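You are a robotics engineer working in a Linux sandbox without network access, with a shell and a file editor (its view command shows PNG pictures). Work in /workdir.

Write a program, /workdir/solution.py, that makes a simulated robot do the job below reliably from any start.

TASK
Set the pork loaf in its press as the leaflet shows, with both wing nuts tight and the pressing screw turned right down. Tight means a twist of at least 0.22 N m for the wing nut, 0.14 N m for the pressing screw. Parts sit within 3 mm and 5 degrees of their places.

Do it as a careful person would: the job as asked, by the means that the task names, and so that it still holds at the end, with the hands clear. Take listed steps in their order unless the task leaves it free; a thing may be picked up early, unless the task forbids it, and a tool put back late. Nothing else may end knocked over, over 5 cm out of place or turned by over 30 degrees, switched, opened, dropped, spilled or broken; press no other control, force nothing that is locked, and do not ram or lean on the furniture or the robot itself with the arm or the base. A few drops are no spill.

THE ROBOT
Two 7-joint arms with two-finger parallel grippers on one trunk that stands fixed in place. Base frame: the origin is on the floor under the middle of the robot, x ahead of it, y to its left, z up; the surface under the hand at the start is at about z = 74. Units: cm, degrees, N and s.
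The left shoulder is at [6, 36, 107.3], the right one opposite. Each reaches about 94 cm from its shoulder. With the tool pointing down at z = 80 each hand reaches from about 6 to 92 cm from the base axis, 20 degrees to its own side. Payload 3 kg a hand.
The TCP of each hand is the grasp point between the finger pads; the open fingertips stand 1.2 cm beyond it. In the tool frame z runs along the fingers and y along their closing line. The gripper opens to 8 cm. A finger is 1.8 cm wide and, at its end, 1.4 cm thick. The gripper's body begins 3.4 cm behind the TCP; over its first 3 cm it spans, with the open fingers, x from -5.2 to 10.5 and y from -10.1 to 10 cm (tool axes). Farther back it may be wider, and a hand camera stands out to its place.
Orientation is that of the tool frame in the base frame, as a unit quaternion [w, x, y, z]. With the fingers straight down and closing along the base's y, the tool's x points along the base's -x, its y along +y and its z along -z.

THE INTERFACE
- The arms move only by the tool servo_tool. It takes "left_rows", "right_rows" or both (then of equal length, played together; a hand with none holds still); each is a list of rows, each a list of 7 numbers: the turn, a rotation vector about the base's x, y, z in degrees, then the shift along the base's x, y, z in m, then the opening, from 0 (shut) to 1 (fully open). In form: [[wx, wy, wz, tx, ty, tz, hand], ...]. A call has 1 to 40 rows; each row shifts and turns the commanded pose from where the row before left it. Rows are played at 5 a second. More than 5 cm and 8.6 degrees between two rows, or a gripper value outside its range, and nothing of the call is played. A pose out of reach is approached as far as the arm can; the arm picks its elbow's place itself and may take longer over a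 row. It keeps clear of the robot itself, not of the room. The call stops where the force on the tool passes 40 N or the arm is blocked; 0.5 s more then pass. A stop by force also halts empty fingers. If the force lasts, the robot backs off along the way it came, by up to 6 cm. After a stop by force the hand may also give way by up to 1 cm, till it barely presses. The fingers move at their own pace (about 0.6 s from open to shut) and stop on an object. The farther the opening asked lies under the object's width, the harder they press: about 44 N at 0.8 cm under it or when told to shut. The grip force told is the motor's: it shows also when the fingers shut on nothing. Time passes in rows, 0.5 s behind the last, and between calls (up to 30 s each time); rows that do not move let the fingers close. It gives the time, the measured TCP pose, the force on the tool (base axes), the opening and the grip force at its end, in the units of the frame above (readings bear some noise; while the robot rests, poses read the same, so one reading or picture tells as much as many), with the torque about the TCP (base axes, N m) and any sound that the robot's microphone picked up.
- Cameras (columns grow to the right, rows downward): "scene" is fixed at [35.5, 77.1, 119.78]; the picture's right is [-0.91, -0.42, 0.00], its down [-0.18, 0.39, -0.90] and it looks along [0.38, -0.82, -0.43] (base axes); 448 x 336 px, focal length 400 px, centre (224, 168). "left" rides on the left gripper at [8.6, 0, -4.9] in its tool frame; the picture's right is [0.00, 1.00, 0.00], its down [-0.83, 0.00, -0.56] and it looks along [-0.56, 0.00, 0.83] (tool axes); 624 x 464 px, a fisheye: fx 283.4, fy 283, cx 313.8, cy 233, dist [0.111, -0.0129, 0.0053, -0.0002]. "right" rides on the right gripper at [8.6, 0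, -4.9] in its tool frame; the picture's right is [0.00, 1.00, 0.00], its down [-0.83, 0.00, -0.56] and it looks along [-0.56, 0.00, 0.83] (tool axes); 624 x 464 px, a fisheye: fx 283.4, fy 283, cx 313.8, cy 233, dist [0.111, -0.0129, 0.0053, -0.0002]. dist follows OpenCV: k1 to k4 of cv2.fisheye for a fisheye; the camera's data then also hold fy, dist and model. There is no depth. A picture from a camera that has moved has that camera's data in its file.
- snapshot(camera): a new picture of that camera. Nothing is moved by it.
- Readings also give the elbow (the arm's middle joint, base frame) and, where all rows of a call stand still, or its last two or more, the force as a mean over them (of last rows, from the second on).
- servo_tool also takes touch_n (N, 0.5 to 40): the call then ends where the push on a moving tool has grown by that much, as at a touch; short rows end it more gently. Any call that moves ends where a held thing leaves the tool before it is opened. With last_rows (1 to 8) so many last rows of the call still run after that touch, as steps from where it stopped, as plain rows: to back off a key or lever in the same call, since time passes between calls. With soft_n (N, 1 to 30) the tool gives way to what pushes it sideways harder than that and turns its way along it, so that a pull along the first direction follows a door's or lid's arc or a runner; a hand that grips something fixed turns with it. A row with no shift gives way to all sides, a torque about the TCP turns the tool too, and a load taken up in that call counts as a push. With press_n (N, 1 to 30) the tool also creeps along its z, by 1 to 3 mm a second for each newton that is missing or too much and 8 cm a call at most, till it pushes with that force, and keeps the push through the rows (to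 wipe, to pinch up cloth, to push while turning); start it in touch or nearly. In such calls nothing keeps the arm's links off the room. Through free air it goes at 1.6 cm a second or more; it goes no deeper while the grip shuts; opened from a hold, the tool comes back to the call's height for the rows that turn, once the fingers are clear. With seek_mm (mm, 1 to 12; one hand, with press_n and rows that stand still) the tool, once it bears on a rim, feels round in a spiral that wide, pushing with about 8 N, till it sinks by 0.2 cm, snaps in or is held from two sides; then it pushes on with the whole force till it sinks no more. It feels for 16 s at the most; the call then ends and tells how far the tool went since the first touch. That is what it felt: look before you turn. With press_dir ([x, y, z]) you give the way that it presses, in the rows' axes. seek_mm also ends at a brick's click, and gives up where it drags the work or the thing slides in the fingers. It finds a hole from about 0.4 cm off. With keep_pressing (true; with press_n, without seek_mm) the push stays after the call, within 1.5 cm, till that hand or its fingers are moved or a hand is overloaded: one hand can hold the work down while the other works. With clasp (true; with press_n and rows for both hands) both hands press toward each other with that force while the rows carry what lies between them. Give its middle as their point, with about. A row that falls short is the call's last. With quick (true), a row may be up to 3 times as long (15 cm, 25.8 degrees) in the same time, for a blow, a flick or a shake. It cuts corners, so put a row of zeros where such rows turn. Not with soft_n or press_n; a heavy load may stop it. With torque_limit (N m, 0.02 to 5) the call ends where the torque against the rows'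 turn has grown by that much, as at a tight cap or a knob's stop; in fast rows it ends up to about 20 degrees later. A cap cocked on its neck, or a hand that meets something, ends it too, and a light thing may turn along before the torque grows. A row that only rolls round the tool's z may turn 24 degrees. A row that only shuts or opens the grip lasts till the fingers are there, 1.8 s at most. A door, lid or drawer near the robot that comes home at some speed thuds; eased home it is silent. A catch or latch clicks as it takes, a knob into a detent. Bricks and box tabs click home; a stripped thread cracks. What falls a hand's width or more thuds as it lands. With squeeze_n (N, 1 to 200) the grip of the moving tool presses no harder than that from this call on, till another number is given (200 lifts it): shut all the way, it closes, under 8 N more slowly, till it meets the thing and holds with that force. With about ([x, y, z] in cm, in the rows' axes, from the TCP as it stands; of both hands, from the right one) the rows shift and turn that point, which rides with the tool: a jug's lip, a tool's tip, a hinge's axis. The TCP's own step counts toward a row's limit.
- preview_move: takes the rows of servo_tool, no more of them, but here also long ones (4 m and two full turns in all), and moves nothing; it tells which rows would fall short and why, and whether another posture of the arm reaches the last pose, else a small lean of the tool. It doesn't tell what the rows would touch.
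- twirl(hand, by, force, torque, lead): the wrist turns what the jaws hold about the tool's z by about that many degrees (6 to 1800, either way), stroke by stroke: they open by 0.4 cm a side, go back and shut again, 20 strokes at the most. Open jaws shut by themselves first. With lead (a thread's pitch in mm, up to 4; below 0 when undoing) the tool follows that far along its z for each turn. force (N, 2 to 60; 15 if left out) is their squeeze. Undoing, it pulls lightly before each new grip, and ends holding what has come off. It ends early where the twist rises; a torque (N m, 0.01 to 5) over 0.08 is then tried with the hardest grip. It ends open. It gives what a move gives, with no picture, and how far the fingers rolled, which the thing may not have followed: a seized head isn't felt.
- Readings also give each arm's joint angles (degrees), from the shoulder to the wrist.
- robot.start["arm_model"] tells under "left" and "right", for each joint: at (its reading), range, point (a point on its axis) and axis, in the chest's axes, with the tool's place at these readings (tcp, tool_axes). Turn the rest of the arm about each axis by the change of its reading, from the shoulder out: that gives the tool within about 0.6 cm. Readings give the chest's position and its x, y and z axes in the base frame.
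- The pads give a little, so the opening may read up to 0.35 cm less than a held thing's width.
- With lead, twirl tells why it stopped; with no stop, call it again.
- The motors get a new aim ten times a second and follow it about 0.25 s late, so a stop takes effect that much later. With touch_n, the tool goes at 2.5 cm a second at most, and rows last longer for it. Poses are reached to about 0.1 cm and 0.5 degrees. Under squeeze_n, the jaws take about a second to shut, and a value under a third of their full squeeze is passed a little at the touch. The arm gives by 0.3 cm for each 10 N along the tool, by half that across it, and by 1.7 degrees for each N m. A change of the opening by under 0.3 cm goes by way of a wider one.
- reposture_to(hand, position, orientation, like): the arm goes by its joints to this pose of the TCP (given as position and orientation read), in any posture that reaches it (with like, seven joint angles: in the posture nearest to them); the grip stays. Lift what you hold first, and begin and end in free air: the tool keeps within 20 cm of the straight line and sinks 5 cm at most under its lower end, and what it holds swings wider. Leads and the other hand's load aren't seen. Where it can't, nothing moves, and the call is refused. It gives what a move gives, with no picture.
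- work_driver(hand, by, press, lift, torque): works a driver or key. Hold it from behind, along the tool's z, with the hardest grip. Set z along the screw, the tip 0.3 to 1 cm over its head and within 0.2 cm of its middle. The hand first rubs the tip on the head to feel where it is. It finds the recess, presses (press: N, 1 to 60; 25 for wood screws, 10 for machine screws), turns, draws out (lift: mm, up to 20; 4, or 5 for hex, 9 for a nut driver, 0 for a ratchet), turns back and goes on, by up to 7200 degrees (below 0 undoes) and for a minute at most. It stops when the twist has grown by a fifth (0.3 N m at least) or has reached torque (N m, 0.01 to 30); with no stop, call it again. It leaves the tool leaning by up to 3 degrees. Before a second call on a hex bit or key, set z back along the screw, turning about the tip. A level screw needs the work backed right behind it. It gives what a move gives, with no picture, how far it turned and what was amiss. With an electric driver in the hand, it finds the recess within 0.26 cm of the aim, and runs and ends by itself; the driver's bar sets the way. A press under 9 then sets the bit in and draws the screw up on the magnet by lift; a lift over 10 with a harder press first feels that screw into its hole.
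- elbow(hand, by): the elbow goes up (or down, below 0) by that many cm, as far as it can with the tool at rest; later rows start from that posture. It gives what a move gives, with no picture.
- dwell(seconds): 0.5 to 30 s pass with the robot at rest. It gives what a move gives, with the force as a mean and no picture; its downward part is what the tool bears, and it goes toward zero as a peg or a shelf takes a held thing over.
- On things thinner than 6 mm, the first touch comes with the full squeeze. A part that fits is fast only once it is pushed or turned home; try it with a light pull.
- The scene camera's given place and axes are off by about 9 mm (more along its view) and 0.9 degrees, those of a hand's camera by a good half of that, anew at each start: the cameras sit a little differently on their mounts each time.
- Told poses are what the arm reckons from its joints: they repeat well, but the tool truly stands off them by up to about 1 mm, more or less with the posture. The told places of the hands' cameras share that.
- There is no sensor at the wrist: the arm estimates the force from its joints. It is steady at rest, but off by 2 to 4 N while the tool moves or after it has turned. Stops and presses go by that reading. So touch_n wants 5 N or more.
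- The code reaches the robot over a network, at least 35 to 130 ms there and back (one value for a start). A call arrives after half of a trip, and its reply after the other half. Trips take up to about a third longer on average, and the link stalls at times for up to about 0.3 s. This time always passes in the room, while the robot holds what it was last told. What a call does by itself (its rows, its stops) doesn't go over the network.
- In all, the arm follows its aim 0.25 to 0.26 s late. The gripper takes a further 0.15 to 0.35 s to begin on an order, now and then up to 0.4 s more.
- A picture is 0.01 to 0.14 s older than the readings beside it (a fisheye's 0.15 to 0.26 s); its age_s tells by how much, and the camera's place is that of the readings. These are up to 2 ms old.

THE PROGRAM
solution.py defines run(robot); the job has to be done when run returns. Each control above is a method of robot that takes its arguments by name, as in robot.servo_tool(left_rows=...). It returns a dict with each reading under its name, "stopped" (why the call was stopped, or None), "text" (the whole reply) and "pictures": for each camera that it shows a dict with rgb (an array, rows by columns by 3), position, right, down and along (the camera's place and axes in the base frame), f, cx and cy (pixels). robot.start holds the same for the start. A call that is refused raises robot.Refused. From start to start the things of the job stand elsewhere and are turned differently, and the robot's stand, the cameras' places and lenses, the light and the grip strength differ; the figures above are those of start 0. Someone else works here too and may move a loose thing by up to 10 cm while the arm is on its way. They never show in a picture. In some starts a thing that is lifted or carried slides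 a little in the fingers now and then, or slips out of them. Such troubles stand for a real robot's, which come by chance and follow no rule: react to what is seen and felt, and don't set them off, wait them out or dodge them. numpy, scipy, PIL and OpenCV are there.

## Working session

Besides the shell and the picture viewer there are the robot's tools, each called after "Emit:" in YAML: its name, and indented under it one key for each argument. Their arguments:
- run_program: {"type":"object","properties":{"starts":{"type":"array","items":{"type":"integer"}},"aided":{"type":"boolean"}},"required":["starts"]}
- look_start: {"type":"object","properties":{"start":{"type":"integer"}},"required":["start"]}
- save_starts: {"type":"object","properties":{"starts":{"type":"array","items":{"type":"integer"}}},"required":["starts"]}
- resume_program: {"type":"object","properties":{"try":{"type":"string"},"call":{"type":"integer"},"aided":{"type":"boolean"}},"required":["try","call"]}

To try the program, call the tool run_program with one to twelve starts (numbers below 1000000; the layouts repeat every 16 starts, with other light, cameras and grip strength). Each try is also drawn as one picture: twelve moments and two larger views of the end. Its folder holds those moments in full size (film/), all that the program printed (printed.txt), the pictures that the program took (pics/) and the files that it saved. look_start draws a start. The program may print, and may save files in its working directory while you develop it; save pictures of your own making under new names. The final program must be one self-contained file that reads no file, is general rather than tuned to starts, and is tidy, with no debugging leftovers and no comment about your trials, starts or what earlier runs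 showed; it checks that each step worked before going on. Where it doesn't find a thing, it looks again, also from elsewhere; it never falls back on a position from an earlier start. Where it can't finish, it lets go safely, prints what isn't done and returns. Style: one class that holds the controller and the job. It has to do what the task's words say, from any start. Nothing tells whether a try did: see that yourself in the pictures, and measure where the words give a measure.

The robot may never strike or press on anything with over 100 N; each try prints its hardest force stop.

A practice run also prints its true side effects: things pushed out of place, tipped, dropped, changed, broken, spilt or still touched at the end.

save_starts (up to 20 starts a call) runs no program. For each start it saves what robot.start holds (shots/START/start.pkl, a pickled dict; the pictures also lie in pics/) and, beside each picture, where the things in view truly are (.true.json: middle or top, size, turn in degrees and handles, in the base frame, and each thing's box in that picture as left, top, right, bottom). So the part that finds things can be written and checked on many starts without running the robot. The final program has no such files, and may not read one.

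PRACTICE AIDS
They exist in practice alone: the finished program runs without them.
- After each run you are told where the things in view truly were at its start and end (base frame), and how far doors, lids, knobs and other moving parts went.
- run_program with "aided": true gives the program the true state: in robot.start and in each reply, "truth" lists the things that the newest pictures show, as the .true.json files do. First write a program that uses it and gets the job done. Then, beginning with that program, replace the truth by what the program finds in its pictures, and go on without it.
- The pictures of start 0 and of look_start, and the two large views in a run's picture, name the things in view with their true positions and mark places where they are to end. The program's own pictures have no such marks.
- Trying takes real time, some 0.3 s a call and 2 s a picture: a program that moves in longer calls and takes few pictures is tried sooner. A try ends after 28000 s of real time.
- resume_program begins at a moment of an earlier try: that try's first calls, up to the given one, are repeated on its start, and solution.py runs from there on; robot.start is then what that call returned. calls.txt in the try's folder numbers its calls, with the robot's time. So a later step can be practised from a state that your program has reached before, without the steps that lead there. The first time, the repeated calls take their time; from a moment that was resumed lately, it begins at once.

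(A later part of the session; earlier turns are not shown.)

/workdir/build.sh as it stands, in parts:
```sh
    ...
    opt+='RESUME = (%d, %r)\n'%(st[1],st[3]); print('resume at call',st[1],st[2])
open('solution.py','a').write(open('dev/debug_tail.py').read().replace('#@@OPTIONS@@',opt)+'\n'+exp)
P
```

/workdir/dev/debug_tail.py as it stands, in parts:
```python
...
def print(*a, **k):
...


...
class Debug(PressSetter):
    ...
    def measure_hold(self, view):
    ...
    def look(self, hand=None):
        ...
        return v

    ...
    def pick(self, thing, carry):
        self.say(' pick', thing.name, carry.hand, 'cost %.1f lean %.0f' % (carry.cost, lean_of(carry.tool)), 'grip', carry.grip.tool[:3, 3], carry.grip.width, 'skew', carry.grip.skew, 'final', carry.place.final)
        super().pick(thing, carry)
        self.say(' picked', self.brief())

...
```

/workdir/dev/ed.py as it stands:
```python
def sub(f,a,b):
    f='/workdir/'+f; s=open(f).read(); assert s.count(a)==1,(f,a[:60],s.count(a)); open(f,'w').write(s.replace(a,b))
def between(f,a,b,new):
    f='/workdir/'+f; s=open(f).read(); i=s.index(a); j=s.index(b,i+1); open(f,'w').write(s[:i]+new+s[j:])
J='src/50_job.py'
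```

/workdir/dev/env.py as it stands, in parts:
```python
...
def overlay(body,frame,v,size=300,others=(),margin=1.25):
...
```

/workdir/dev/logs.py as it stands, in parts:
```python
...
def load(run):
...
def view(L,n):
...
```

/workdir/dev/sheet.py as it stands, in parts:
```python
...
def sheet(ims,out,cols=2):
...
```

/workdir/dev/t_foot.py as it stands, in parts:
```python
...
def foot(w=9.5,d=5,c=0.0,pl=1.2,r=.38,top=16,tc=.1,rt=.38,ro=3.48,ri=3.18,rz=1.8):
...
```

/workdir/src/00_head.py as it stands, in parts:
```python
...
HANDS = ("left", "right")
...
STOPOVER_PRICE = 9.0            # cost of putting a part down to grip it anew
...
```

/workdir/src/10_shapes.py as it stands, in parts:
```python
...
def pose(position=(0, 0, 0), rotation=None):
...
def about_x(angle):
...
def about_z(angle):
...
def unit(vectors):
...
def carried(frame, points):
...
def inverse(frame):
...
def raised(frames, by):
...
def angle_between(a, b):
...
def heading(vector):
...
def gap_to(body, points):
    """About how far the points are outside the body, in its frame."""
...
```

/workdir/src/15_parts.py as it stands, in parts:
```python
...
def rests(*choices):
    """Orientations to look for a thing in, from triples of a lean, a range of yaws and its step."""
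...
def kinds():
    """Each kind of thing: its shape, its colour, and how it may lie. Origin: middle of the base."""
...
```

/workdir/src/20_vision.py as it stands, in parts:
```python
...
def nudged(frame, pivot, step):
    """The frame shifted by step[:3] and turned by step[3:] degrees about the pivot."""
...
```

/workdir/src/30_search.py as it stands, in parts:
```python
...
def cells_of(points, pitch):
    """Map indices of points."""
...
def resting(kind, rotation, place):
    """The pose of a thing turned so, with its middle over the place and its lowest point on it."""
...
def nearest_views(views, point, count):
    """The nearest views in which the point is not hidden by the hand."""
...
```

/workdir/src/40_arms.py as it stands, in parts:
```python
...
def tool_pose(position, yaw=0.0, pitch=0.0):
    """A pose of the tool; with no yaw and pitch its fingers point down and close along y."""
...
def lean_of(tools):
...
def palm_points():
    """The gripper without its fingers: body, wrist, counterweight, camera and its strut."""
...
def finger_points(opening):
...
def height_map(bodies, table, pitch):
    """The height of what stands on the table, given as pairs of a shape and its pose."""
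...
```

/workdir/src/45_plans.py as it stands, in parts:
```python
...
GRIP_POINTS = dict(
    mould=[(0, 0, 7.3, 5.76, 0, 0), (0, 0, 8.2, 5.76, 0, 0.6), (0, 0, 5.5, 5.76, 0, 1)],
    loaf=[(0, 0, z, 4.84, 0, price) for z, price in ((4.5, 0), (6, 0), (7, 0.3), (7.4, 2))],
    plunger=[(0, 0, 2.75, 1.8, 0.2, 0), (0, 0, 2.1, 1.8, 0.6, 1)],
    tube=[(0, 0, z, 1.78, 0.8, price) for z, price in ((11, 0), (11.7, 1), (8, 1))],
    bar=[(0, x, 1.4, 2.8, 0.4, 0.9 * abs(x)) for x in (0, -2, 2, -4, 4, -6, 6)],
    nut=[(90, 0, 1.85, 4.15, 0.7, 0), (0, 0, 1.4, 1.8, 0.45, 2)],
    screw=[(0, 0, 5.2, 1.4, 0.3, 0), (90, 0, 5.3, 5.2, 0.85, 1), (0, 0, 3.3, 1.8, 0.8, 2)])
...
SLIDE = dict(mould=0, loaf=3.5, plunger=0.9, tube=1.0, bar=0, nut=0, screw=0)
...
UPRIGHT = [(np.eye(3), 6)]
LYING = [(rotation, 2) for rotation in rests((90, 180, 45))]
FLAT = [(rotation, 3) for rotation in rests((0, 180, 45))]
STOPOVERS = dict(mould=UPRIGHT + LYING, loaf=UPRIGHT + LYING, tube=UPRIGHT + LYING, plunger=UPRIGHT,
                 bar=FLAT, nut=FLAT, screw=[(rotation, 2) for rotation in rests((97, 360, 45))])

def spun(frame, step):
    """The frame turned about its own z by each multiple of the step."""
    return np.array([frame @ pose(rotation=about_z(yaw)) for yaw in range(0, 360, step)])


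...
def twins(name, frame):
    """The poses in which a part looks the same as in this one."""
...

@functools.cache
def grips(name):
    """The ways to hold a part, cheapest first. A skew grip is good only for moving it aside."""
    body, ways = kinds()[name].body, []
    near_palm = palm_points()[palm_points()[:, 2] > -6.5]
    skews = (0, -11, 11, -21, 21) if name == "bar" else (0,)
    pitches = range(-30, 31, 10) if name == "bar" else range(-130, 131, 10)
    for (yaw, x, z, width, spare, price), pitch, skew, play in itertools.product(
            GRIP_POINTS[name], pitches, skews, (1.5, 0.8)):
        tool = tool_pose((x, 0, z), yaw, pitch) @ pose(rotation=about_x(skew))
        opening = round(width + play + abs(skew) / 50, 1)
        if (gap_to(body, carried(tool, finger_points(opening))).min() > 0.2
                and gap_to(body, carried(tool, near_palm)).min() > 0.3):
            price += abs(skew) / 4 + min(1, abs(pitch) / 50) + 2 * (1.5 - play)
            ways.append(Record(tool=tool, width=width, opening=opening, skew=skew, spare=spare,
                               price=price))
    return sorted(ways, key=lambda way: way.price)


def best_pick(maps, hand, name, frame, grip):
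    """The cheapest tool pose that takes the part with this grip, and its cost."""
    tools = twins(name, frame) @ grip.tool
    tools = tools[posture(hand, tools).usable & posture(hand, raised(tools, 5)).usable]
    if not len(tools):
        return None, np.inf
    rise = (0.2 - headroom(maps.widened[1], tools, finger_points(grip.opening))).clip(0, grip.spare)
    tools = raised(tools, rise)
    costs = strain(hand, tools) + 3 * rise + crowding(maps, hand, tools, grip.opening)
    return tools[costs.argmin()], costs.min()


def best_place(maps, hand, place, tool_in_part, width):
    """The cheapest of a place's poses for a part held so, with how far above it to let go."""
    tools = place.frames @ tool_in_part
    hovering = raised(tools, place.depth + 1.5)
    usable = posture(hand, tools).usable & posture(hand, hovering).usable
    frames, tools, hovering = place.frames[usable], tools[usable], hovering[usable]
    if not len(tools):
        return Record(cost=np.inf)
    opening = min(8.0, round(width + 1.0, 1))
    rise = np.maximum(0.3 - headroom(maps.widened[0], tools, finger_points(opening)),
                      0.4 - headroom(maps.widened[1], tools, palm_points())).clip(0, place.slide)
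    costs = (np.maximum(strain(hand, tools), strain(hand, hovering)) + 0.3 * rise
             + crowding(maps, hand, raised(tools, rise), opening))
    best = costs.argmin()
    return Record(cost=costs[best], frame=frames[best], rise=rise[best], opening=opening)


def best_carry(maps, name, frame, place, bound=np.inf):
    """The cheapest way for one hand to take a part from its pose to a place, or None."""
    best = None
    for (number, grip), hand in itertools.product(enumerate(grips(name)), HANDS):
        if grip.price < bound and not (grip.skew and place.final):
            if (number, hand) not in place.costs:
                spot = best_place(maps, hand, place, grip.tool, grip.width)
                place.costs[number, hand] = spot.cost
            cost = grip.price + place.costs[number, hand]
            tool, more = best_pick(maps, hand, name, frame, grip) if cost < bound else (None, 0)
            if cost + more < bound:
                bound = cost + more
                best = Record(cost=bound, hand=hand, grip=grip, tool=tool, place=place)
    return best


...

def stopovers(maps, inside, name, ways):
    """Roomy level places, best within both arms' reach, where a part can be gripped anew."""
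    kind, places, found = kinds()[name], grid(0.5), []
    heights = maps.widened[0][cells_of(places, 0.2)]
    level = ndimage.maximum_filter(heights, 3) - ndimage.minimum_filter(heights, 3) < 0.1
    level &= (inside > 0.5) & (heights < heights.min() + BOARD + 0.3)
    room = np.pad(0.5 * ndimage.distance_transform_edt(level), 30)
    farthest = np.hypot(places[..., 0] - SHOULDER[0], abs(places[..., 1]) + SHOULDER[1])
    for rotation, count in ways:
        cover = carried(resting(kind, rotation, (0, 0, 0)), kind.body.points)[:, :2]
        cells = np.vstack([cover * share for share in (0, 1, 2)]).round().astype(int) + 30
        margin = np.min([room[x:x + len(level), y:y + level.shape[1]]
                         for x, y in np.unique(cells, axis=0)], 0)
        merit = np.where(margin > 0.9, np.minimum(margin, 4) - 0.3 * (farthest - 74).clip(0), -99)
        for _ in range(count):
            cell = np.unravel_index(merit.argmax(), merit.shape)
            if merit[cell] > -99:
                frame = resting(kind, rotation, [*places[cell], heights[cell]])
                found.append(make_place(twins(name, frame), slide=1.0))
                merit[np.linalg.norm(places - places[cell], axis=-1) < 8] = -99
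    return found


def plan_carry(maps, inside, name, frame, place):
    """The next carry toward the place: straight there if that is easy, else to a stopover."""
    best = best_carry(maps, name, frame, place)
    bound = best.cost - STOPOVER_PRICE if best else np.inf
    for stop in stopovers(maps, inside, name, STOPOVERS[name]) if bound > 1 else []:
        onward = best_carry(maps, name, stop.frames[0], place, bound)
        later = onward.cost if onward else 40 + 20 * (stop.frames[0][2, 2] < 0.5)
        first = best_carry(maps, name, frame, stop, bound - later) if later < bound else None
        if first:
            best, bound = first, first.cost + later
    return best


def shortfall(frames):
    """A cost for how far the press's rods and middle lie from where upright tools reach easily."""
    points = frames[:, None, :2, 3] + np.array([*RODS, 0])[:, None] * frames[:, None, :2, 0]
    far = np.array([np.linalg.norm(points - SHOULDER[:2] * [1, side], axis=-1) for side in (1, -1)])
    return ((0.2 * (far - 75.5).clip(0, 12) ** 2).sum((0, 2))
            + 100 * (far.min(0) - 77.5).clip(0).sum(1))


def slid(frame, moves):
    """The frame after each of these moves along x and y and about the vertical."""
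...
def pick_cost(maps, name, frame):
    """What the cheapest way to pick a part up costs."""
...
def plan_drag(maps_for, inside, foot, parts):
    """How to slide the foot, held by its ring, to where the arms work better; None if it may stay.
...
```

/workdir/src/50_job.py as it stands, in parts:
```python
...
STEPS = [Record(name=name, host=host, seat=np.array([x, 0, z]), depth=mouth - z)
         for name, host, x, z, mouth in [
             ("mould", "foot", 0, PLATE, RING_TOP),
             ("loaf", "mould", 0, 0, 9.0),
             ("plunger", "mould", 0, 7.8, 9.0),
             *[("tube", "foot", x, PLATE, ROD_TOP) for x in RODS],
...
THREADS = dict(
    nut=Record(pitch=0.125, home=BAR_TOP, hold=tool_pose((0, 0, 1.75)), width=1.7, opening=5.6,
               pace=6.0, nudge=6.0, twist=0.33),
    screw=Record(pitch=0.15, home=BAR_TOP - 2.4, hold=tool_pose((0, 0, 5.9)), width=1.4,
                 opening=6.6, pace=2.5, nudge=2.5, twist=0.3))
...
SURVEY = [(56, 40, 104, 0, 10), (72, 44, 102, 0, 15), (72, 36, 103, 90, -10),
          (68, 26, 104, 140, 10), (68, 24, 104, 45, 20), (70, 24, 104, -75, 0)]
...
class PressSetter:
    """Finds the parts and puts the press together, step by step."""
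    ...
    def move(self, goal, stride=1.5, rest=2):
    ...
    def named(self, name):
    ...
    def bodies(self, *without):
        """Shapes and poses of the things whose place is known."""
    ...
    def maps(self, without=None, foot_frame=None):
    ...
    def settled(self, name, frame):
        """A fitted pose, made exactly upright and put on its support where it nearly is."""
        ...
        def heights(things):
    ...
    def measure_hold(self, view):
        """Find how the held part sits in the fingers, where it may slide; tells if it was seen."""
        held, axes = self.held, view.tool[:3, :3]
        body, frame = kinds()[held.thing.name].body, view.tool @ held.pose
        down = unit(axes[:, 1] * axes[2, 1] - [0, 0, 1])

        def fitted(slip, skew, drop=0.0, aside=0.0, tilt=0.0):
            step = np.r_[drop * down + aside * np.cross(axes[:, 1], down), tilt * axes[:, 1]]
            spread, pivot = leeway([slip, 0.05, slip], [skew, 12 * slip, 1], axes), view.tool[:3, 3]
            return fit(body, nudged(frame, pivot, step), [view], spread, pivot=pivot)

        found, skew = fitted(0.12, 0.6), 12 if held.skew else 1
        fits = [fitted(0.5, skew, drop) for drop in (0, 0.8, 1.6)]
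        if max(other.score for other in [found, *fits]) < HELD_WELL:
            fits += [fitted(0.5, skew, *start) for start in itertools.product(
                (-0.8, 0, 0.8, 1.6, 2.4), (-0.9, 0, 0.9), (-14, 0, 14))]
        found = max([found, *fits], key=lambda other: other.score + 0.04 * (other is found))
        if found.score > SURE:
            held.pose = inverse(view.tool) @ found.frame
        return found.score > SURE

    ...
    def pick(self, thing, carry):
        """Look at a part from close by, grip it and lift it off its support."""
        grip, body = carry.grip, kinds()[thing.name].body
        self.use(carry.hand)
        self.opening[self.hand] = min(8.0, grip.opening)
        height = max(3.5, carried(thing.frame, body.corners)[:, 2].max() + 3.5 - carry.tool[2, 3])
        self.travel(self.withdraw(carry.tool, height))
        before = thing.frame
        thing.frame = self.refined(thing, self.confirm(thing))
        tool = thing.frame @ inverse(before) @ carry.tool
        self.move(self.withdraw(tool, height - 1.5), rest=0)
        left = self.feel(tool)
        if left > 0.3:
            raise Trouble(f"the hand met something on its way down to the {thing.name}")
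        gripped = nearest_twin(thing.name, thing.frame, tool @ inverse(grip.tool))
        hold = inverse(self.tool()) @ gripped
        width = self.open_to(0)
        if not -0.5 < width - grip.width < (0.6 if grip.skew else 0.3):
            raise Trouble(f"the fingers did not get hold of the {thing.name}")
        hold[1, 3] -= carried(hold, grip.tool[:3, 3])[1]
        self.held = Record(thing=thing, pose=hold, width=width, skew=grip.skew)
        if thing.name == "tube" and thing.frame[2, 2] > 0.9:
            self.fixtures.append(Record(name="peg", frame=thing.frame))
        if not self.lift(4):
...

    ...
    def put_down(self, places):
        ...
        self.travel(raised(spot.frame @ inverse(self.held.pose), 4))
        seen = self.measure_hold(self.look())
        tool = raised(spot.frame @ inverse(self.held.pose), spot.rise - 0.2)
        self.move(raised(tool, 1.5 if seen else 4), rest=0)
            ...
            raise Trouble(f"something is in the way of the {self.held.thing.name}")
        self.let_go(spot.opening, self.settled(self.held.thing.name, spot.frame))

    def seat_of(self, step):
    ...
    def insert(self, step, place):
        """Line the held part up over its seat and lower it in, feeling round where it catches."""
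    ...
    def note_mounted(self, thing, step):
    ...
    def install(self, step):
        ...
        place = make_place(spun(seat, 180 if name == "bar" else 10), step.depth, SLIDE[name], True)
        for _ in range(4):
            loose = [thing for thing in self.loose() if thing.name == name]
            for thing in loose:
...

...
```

```bash
cd /workdir/dev && cat > show_thing.py <<'EOF'
"""show_thing.py RUN SURVEY NAME [index]: overlay of a thing as known after a survey, in its nearest views"""
from logs import *
import base64,zlib
L=load(sys.argv[1]); k=int(sys.argv[2]); n=L['surveys'][k][0]
st=pickle.loads(zlib.decompress(base64.b85decode(L['surveys'][k+1][1]))) if k+1<len(L['surveys']) else L
V=[view(L,i) for i in range(n,n+14)]
ims=[]
for name in sys.argv[3:]:
  for t in [t for t in st['things'] if t.name==name and not t.step and t.frame is not None]:
    print(name,t.frame.round(2),t.score); body=kinds()[name].body
    for v in nearest_views(V,carried(t.frame,body.middle),3):
        ims.append(overlay(body,t.frame,v,300,(),3.0))
sheet(ims,'/workdir/v/a.png',3)
EOF
OMP_NUM_THREADS=1 python3 show_thing.py 028_start32 1 nut screw
```

```text
nut [[  0.99   0.06   0.12  60.4 ]
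 [  0.13  -0.51  -0.85 -18.12]
 [  0.01   0.86  -0.52  76.26]
 [  0.     0.     0.     1.  ]] 0.6168557090819091
screw [[ -0.95   0.06   0.29  63.04]
 [  0.3    0.2    0.93 -15.82]
 [  0.     0.98  -0.21  75.91]
 [  0.     0.     0.     1.  ]] 0.516695336157236
```

View /workdir/v/a.png

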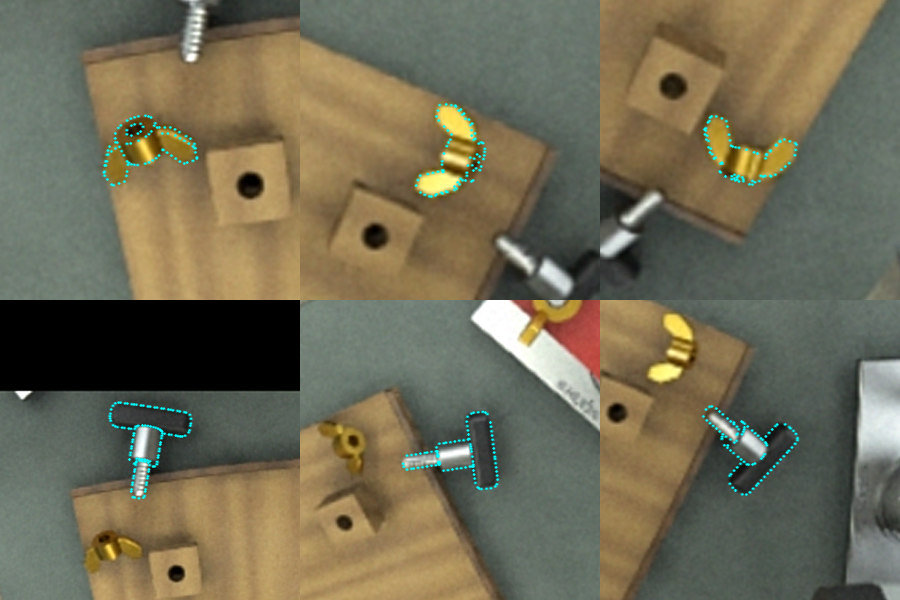

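```bash
cd /workdir && cp -r src src_028 && cat > /tmp/p5.py <<'EOF'
import sys; sys.path.insert(0,'dev')
from ed import *
L='src/45_plans.py'
sub(L,'''    plunger=[(0, 0, 2.75, 1.8, 0.2, 0), (0, 0, 2.1, 1.8, 0.6, 1)],''','''    plunger=[(0, 0, 2.75, 1.8, 0.2, 0), (0, 0, 2.1, 1.8, 0.6, 1), (0, 0, 0.2, 5.0, 0.7, 8)],''')
sub(L,'''    nut=[(90, 0, 1.85, 4.15, 0.7, 0), (0, 0, 1.4, 1.8, 0.45, 2)],''','''    nut=[(90, 0, 1.85, 4.15, 0.7, 0), (0, 0, 1.4, 1.8, 0.45, 2), (90, 0, 1.6, 4.15, 1.1, 6)],''')
between(L,'STOPOVERS = dict(','def spun(','''STOPOVERS = dict(mould=UPRIGHT + LYING, loaf=UPRIGHT + LYING, tube=UPRIGHT + LYING, bar=FLAT,
                 plunger=UPRIGHT + [(rotation, 2) for rotation in rests((122, 360, 45))],
                 nut=FLAT + [(rotation, 2) for rotation in rests((121, 360, 45))],
                 screw=[(rotation, 2) for rotation in rests((97, 360, 45))])
# Points on the rim of a part's base, and how far it may be tipped over them and still fall back.
TIPPING = dict(nut=[((0, y, 0), angle) for y in (-0.9, 0.9) for angle in (25, 36)],
               plunger=[((x, 0, 0), 50) for x in (-2.4, 2.4)])


''')
sub(L,'''    pitches = range(-30, 31, 10) if name == "bar" else range(-130, 131, 10)
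''','''    pitches = range(-30, 31, 10) if name == "bar" else range(-170, 181, 10)
''')
sub(L,'''    return Record(cost=costs[best], frame=frames[best], rise=rise[best], opening=opening)
''','''    return Record(cost=costs[best], frame=frames[best], rest=frames[best] @ inverse(place.tip),
                  rise=rise[best], opening=opening)
''')
between(L,'def best_carry(','def stopovers(','''def best_carry(maps, name, start, places, bound=np.inf):
    """The cheapest way for one hand to take a part from one place to any of these, or None."""
    best = None
    for place, (number, grip), hand in itertools.product(places, enumerate(grips(name)), HANDS):
        key, cost = (number, hand), grip.price + place.price + place.onward
        if cost < bound and not (grip.skew and place.final):
            if key not in start.picks:
                start.picks[key] = best_pick(maps, hand, name, start.rest, grip)
            tool, more = start.picks[key]
            if cost + more < bound and key not in place.costs:
                place.costs[key] = best_place(maps, hand, place, grip.tool, grip.width).cost
            cost += more + place.costs.get(key, np.inf)
            if cost < bound:
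                best, bound = Record(cost=cost, hand=hand, grip=grip, tool=tool, place=place), cost
    return best


def make_place(frames, depth=0.0, slide=0.0, final=False, tip=np.eye(4), price=0.0):
    """Equally good poses for a part, how deep it goes in there, and how far it may slide in.

    With a tip, the part is let go that much off its pose. onward is the cost of going on from here.
    """
    return Record(frames=frames @ tip, rest=frames[0], depth=depth, slide=slide, final=final,
                  tip=tip, price=price, onward=0.0 if final else np.inf, picks={}, costs={})


''')
sub(L,'''                frame = resting(kind, rotation, [*places[cell], heights[cell]])
                found.append(make_place(twins(name, frame), slide=1.0))
''','''                frames = twins(name, resting(kind, rotation, [*places[cell], heights[cell]]))
                found.append(make_place(frames, slide=1.0, price=STOPOVER_PRICE))
                for rim, angle in TIPPING.get(name, []) if rotation[2, 2] > 0.99 else []:
                    turn = angle * unit(np.cross([0, 0, 1], rim))
                    tip = nudged(np.eye(4), np.array(rim), np.r_[0, 0, 0, turn])
                    found.append(make_place(frames, slide=2.0, tip=tip, price=2 * STOPOVER_PRICE))
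''')
between(L,'def plan_carry(','def shortfall(','''def plan_carry(maps, inside, name, frame, place):
    """The next carry toward the place: straight there if that is easy, else to a stopover."""
    start = make_place(frame[None])
    best = best_carry(maps, name, start, [place])
    if best and best.cost < STOPOVER_PRICE + 1:
        return best
    stops, goals = stopovers(maps, inside, name, STOPOVERS[name]), [place]
    for _ in range(3):
        bound = best.cost if best else np.inf
        for stop in stops:
            onward = best_carry(maps, name, stop, goals, min(stop.onward, bound - stop.price))
            stop.onward = onward.cost if onward else stop.onward
        goals = sorted(stops, key=lambda stop: stop.price + stop.onward)
        best = best_carry(maps, name, start, goals, bound) or best
        if best or min(cost for _, cost in start.picks.values()) == np.inf:
            break
    return best


''')
sub(J,'self.settled(self.held.thing.name, spot.frame))','self.settled(self.held.thing.name, spot.rest))')
sub(J,'''        for _ in range(4):
            loose = [''','''        for _ in range(5):
            loose = [''')
EOF
python3 /tmp/p5.py && cat > dev/t_drop.py <<'EOF'
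"""t_drop.py NAME N [seed]: plans for a part that has dropped somewhere on its way to the press"""
import sys; sys.path.insert(0,'/workdir/dev')
from env import *
exec(compile(open('/workdir/src/50_job.py').read(),'job','exec'))
def scene(s,name,which=0):
    th,_=pickle.load(open(f'/workdir/dev/found{s}.pkl','rb')); job=PressSetter(Record(start={}))
    job.inside=np.minimum(_,99); job.things=[Record(name=n,frame=f,step=None,score=.7,misses=0) for n,f in th]; job.foot=job.named('foot')[0]
    b=min(job.named('board'),key=lambda t:t.frame[1,3]); job.fixtures=[Record(name='rack',frame=b.frame if b.frame[1,0]<0 else b.frame@pose(rotation=about_z(180)))]
    job.foot.frame=pose([*job.foot.frame[:2,3],74],about_z(heading(job.foot.frame[:3,0])))
    try: job.foot.frame=pickle.load(open(f'/tmp/drag{s}.pkl','rb'))
    except FileNotFoundError:
        d=plan_drag(job.maps,job.inside,job.foot,job.loose())
        if d: job.foot.frame=slid(job.foot.frame,d.move[None])[0]
        pickle.dump(job.foot.frame,open(f'/tmp/drag{s}.pkl','wb'))
    for step in STEPS:
        t=[t for t in job.loose() if t.name==step.name][0]
        if t.name=='tube': job.fixtures.append(Record(name='peg',frame=t.frame))
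        if step.name==name:
            if not which: return job,step,t
            which-=1
        job.note_mounted(t,step)
        if t.name in THREADS: t.frame=job.seat_of(step)@pose((0,0,-.75))
def chain(job,step,t):
    name=step.name; out=[]
    for leg in range(5):
        place=make_place(spun(job.seat_of(step),180 if name=='bar' else 10),step.depth,SLIDE[name],True); m=job.maps(t)
        c=plan_carry(m,job.inside,name,t.frame,place)
        if c is None: out.append('NONE pick%.0f'%pick_cost(m,name,t.frame)); return False,out
        p=best_place(m,c.hand,c.place,c.grip.tool,c.grip.width)
        out.append('%s%.0f/%.0f c%.0f T%.0f'%(c.hand[0],lean_of(c.tool),lean_of(p.frame@c.grip.tool),c.cost,angle_between(p.frame[:3,2],[0,0,1]))+(' r%.1f'%p.rise if p.rise else ''))
        if c.place.final: return True,out
        t.frame=job.settled(name,p.rest)
    return False,out
LEAN=dict(nut=121,plunger=122,screw=97,tube=90,mould=90,loaf=90,bar=0)
def dropped(job,t,rng,lean):
    m=job.maps(t); kind=kinds()[t.name]; a,b=t.frame[:2,3],job.foot.frame[:2,3]
    while True:
        xy=a+rng.uniform(0,1)*(b-a)+rng.normal(size=2)*3; F=resting(kind,about_z(rng.uniform(0,360))@about_x(lean),[*xy,0])
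        H=height_map(job.bodies(t),74.,.2)[cells_of(carried(F,kind.body.points),.2)] if 0 else m.widened[0][cells_of(carried(F,kind.body.points),.2)]
        if np.ptp(H)<.15 and H.max()<75.4 and job.inside[cells_of(xy,.5)]>1: return raised(F,H.max())
if __name__=='__main__':
    name=sys.argv[1]; rng=np.random.default_rng(int(sys.argv[3]) if len(sys.argv)>3 else 0); ok=0; N=int(sys.argv[2])
    for k in range(N):
        s=k%16; job,step,t=scene(s,name,rng.integers(2) if name in('nut','tube') else 0)
        t.frame=job.settled(name,dropped(job,t,rng,float(sys.argv[4]) if len(sys.argv)>4 else LEAN[name])); at=t.frame.copy(); t0=time.time()
        good,out=chain(job,step,t); ok+=good
        print(k,at[:3,3].round(1),'%.0fs'%(time.time()-t0),' > '.join(out),flush=True)
    print(name,ok,'of',N)
EOF
cd dev; export OMP_NUM_THREADS=1; timeout 560 python3 t_drop.py nut 12 > /tmp/a.txt 2>&1 & timeout 560 python3 t_drop.py plunger 12 > /tmp/b.txt 2>&1; wait; cat /tmp/a.txt /tmp/b.txt
```

```text
0 [61.1 -7.7 75.4] 17s r1/1 c58 T121 r0.9 > r21/64 c39 T36 r1.6 > r10/10 c1 T0
1 [ 63.6 -18.5  75.4] 21s r1/1 c62 T121 r0.9 > r21/64 c39 T36 r1.6 > l0/0 c1 T0
2 [63.3 -8.7 75.4] 10s NONE pick50
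3 [ 68.7 -30.6  76.1] 12s NONE pick10
4 [57.7  5.4 75.4] 7s NONE pick50
5 [ 69.7 -21.4  76.1] 13s r21/64 c43 T36 r1.6 > l0/0 c0 T0
6 [ 62.3 -18.3  76.1] 27s l1/1 c62 T121 r0.9 > r21/64 c41 T36 r1.6 > l0/0 c2 T0
7 [67.5 -7.  75.4] 8s NONE pick50
8 [64.3 -1.2 75.4] 7s NONE pick50
9 [ 66.3 -23.1  76.1] 7s NONE pick50
10 [ 68.1 -33.9  76.1] 21s r1/1 c57 T121 r0.9 > r21/64 c38 T36 r1.6 > l0/0 c0 T0
11 [ 61.1 -11.1  75.4] 12s NONE pick50
nut 5 of 12
0 [60.6 16.8 77. ] 9s l32/40 c30 T50 r2.0 > l0/0 c0 T0
1 [80.5 28.9 77.1] 9s l32/40 c28 T50 r1.9 > r0/0 c0 T0
2 [68.3  5.6 76.3] 11s l15/60 c36 T50 r1.0 > l0/0 c0 T0
3 [63.  29.1 77. ] 8s l42/30 c27 T50 r0.0 > l0/0 c0 T0
4 [53.9 30.1 76.3] 8s l12/60 c38 T50 r1.0 > r0/0 c0 T0
5 [74.9 23.3 77.1] 20s l8/8 c47 T122 > r22/50 c28 T50 > r0/0 c0 T0
6 [73.7 16.8 76.3] 19s l18/8 c51 T122 > r22/50 c28 T50 > r0/0 c0 T0
7 [82.4 -2.8 76.3] 9s r42/30 c28 T50 r0.0 > r0/0 c0 T0
8 [68.1 -2.3 77.5] 10s l43/30 c36 T50 r1.2 > l0/0 c0 T0
9 [57.2 11.3 76.3] 20s l8/11 c46 T122 > r42/30 c27 T50 r0.0 > l0/0 c0 T0
10 [54.6  9.  76.3] 19s r2/17 c47 T122 r0.5 > r32/40 c28 T50 r1.9 > r0/0 c0 T0
11 [80.1 12.9 77.1] 9s NONE pick50
plunger 11 of 12
```

```bash
cd /workdir && cat > /tmp/p6.py <<'EOF'
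import sys; sys.path.insert(0,'dev')
from ed import *
L='src/45_plans.py'
sub(L,'''               plunger=[((x, 0, 0), 50) for x in (-2.4, 2.4)])''','''               plunger=[((x, 0, 0), 50) for x in (-2.4, 2.4)],
               bar=[((0, y, 0), 60) for y in (-1.4, 1.4)])''')
sub(L,'''@functools.cache
def grips(''','''def fits_round(name, tool, opening):
    """Whether the open hand, in this pose on a part, stays clear of it."""
    body, palm = kinds()[name].body, palm_points()
    return (gap_to(body, carried(tool, finger_points(opening))).min() > 0.2
            and gap_to(body, carried(tool, palm[palm[:, 2] > -6.5])).min() > 0.3)


@functools.cache
def grips(''')
between(L,'''    body, ways = kinds()[name].body, []
    near_palm''','def best_pick(','''    skews = (0, -11, 11, -21, 21) if name == "bar" else (0,)
    pitches = range(-30, 31, 10) if name == "bar" else range(-170, 181, 10)
    ways = []
    for (yaw, x, z, width, spare, price), pitch, skew, play in itertools.product(
            GRIP_POINTS[name], pitches, skews, (1.5, 0.8)):
        tool = tool_pose((x, 0, z), yaw, pitch) @ pose(rotation=about_x(skew))
        opening = round(width + play + abs(skew) / 50, 1)
        if fits_round(name, tool, opening):
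            price += abs(skew) / 4 + min(1, abs(pitch) / 50) + 2 * (1.5 - play)
            ways.append(Record(tool=tool, width=width, opening=opening, skew=skew, rough=False,
                               spare=spare, price=price))
    return sorted(ways, key=lambda way: way.price)


def rough_grips(name, frame):
    """Grips from above across a part as it lies; it may twist in them, so they only move it aside."""
    body, ways = kinds()[name].body, []
    points = carried(frame, body.points)
    spots = [body.middle + share * (body.corners.max(0) - body.middle) * axis
             for axis in np.eye(3)[np.ptp(body.corners, axis=0) > 7] for share in (-0.6, 0.6)]
    for spot, yaw, pitch, play in itertools.product(
            [body.middle, *spots], range(0, 360, 15), (0, -20, 20, -40, 40), (1.4, 0.8)):
        point = carried(frame, spot)
        point[2] = max(point[2], points[:, 2].min() + 1.0)
        tool = tool_pose(point, yaw, pitch)
        local = carried(inverse(tool), points)
        across = local[abs(local[:, 0]) < 1.2, 1]
        tool = inverse(frame) @ tool @ pose((0, (across.min() + across.max()) / 2, 0))
        width, opening = np.ptp(across), round(np.ptp(across) + play, 1)
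        if opening <= 8 and fits_round(name, tool, opening):
            price = 2 * width + np.linalg.norm(spot - body.middle) + 2 * (1.4 - play)
            ways.append(Record(tool=tool, width=width, opening=opening, skew=0, rough=True,
                               spare=0.7, price=price))
    return sorted(ways, key=lambda way: way.price)


''')
sub(L,'''def best_carry(maps, name, start, places, bound=np.inf):''','''def best_carry(maps, name, ways, start, places, bound=np.inf):''')
sub(L,'''    for place, (number, grip), hand in itertools.product(places, enumerate(grips(name)), HANDS):
        key, cost = (number, hand), grip.price + place.price + place.onward
''','''    for place, (number, grip), hand in itertools.product(places, enumerate(ways), HANDS):
        key, cost = (number, grip.rough, hand), grip.price + place.price + place.onward
''')
between(L,'def plan_carry(','def shortfall(','''def plan_carry(maps, inside, name, frame, place):
    """The next carry toward the place: straight there if that is easy, else to a stopover."""
    start, ways = make_place(frame[None]), grips(name)
    best = best_carry(maps, name, ways, start, [place])
    if best and best.cost < STOPOVER_PRICE + 1:
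        return best
    stops, goals = stopovers(maps, inside, name, STOPOVERS[name]), [place]
    for _ in range(3):
        bound = best.cost if best else np.inf
        for stop in stops:
            onward = best_carry(maps, name, ways, stop, goals, min(stop.onward, bound - stop.price))
            stop.onward = onward.cost if onward else stop.onward
        goals = sorted(stops, key=lambda stop: stop.price + stop.onward)
        best = best_carry(maps, name, ways, start, goals, bound) or best
        if best:
            return best
    return best_carry(maps, name, rough_grips(name, frame), start, goals)


''')
sub(J,'''        if not -0.5 < width - grip.width < (0.6 if grip.skew else 0.3):''','''        least = 0.7 if grip.rough else grip.width - 0.5
        if not least < width < grip.width + (0.6 if grip.skew else 0.3):''')
sub(J,'pose=hold, width=width, skew=grip.skew)','pose=hold, width=width, grip=grip)')
sub(J,'12 if held.skew else 1','12 if held.grip.skew else 1')
sub(J,'''        seen = self.measure_hold(self.look())
''','''        seen = not self.held.grip.rough and self.measure_hold(self.look())
''')
sub('dev/debug_tail.py',"'skew', carry.grip.skew,","'skew', carry.grip.skew, 'ROUGH' if carry.grip.rough else '',")
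sub('dev/t_drop.py',"+(' r%.1f'%p.rise if p.rise else ''))","+(' r%.1f'%p.rise if p.rise else '')+(' ROUGH%.1f'%c.grip.width if c.grip.rough else ''))")
EOF
python3 /tmp/p6.py && cd dev && export OMP_NUM_THREADS=1; timeout 560 python3 t_drop.py nut 16 > /tmp/a.txt 2>&1 & (timeout 280 python3 t_drop.py screw 12; timeout 280 python3 t_drop.py tube 10) > /tmp/b.txt 2>&1; wait; cat /tmp/a.txt /tmp/b.txt
```

```text
0 [61.1 -7.7 75.4] 16s r1/1 c58 T121 r0.9 > r21/64 c39 T36 r1.6 > r10/10 c1 T0
1 [ 63.6 -18.5  75.4] 20s r1/1 c62 T121 r0.9 > r21/64 c39 T36 r1.6 > l0/0 c1 T0
2 [63.3 -8.7 75.4] 13s NONE pick50
3 [ 68.7 -30.6  76.1] 15s NONE pick10
4 [57.7  5.4 75.4] 18s l0/0 c53 T121 r0.5 ROUGH2.4 > l21/64 c38 T36 r1.6 > l0/0 c0 T0
5 [ 69.7 -21.4  76.1] 13s r21/64 c43 T36 r1.6 > l0/0 c0 T0
6 [ 62.3 -18.3  76.1] 26s l1/1 c62 T121 r0.9 > r21/64 c41 T36 r1.6 > l0/0 c2 T0
7 [67.5 -7.  75.4] 18s r20/20 c61 T121 r0.7 ROUGH4.0 > l21/64 c39 T36 r1.6 > l0/0 c0 T0
8 [64.3 -1.2 75.4] 15s l20/20 c61 T121 r0.7 ROUGH3.9 > r21/64 c38 T36 r1.6 > l0/0 c0 T0
9 [ 66.3 -23.1  76.1] 10s NONE pick50
10 [ 68.1 -33.9  76.1] 20s r1/1 c57 T121 r0.9 > r21/64 c38 T36 r1.6 > l0/0 c0 T0
11 [ 61.1 -11.1  75.4] 14s NONE pick50
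12 [ 61.7 -50.5  75.4] 25s r0/0 c58 T121 r0.5 ROUGH2.7 > l21/64 c40 T36 r1.6 > r0/0 c0 T0
13 [57.9 -6.  75.4] 15s l1/1 c57 T121 r0.9 > r21/64 c39 T36 r1.6 > l0/0 c0 T0
14 [79.4 -9.8 76. ] 28s r29/29 c91 T121 r1.0 > r1/1 c62 T121 r0.9 > r21/64 c41 T36 r1.6 > r10/10 c1 T0
15 [72.5 -4.5 75.4] 12s NONE pick50
nut 11 of 16
0 [ 62.  -10.8  75.4] 6s r0/0 c39 T97 r0.4 ROUGH5.2 > r37/60 c15 T0
1 [ 69.6 -37.4  76.2] 5s r7/7 c30 T97 r0.8 > r37/60 c15 T0
2 [ 65.  -11.5  75.4] 6s r0/0 c39 T97 r0.4 ROUGH6.5 > l47/50 c14 T0
3 [ 55.8 -18.3  75.4] 5s l0/0 c38 T97 r0.4 ROUGH5.8 > l37/60 c15 T0
4 [76.8  3.4 75.4] 5s l13/13 c31 T97 r0.9 > l47/50 c14 T0
5 [ 51.8 -22.9  75.4] 3s r37/60 c17 T0
6 [62.4  4.7 75.4] 6s l20/20 c41 T97 r0.6 ROUGH6.5 > l37/60 c15 T0
7 [ 63.8 -11.7  75.4] 5s r0/0 c36 T97 r0.4 ROUGH4.9 > r37/60 c15 T0
8 [ 65.7 -11.7  76.2] 6s r0/0 c36 T97 r0.4 ROUGH5.1 > r47/50 c14 T0
9 [64.2 -6.  75.4] 3s l47/50 c16 T0
10 [ 59.2 -21.1  76.2] 3s r37/60 c15 T0
11 [ 60.3 -11.6  75.4] 5s r0/0 c43 T97 r0.4 ROUGH6.4 > l37/60 c20 T0
screw 12 of 12
0 [80.3 15.2 75.5] 8s l0/0 c28 T90 r0.6 > r30/60 c16 T0
1 [72.3 11.2 75.6] 4s l30/60 c13 T0
2 [71.3  7.6 74.9] 7s NONE pick50
3 [81.4  5.1 74.9] 8s l0/0 c36 T90 r0.6 > l30/60 c23 T0 > r0/0 c0 T0 r0.8
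4 [78.  31.9 75.8] 8s l0/0 c25 T90 r0.6 > l30/60 c13 T0
5 [72.  17.5 75.6] 4s l30/60 c17 T0
6 [75.8  8.4 74.9] 9s l0/0 c41 T90 r0.5 ROUGH5.9 > l30/60 c13 T0 r0.4
7 [60.7  9.  75.4] 11s l0/0 c35 T90 r0.5 ROUGH5.1 > l30/60 c13 T0 r0.4
8 [71.7 16.2 74.9] 5s r40/50 c13 T0
9 [77.7 22.5 75.4] 5s l40/50 c21 T0 > r0/0 c0 T0 r0.8
tube 9 of 10
```

```bash
cd /workdir && ls && wc -l src/*.py && cat build.sh
```

```text
build.sh
dev
pics
runs
shots
solution.py
src
src_028
start0
v
    45 src/00_head.py
   180 src/10_shapes.py
    95 src/15_parts.py
   195 src/20_vision.py
    59 src/25_calibration.py
   204 src/30_search.py
   188 src/40_arms.py
   263 src/45_plans.py
   788 src/50_job.py
  2017 total
#!/bin/bash
# ./build.sh            -> final solution.py
# ./build.sh debug [RUN STAGE] [experiment.py]  -> with logging; optionally resumed at a stage of a run
cd /workdir; cat src/*.py > solution.py
[ "$1" = debug ] || exit 0
python3 - "$@" <<'P'
import sys,pickle,glob
a=sys.argv[2:]; opt=''; exp=''
if a and a[-1].endswith('.py'): exp=open(a.pop()).read()
if a and a[-1].startswith('stop'): opt+='STOP_AT = %d\n'%int(a.pop()[4:])
if a:
    st=[s for s in pickle.load(open(glob.glob('runs/%s*/log.pkl'%a[0])[0],'rb'))['states'] if s[0]==int(a[1])][0]
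    opt+='RESUME = (%d, %r)\n'%(st[1],st[3]); print('resume at call',st[1],st[2])
open('solution.py','a').write(open('dev/debug_tail.py').read().replace('#@@OPTIONS@@',opt)+'\n'+exp)
P
```

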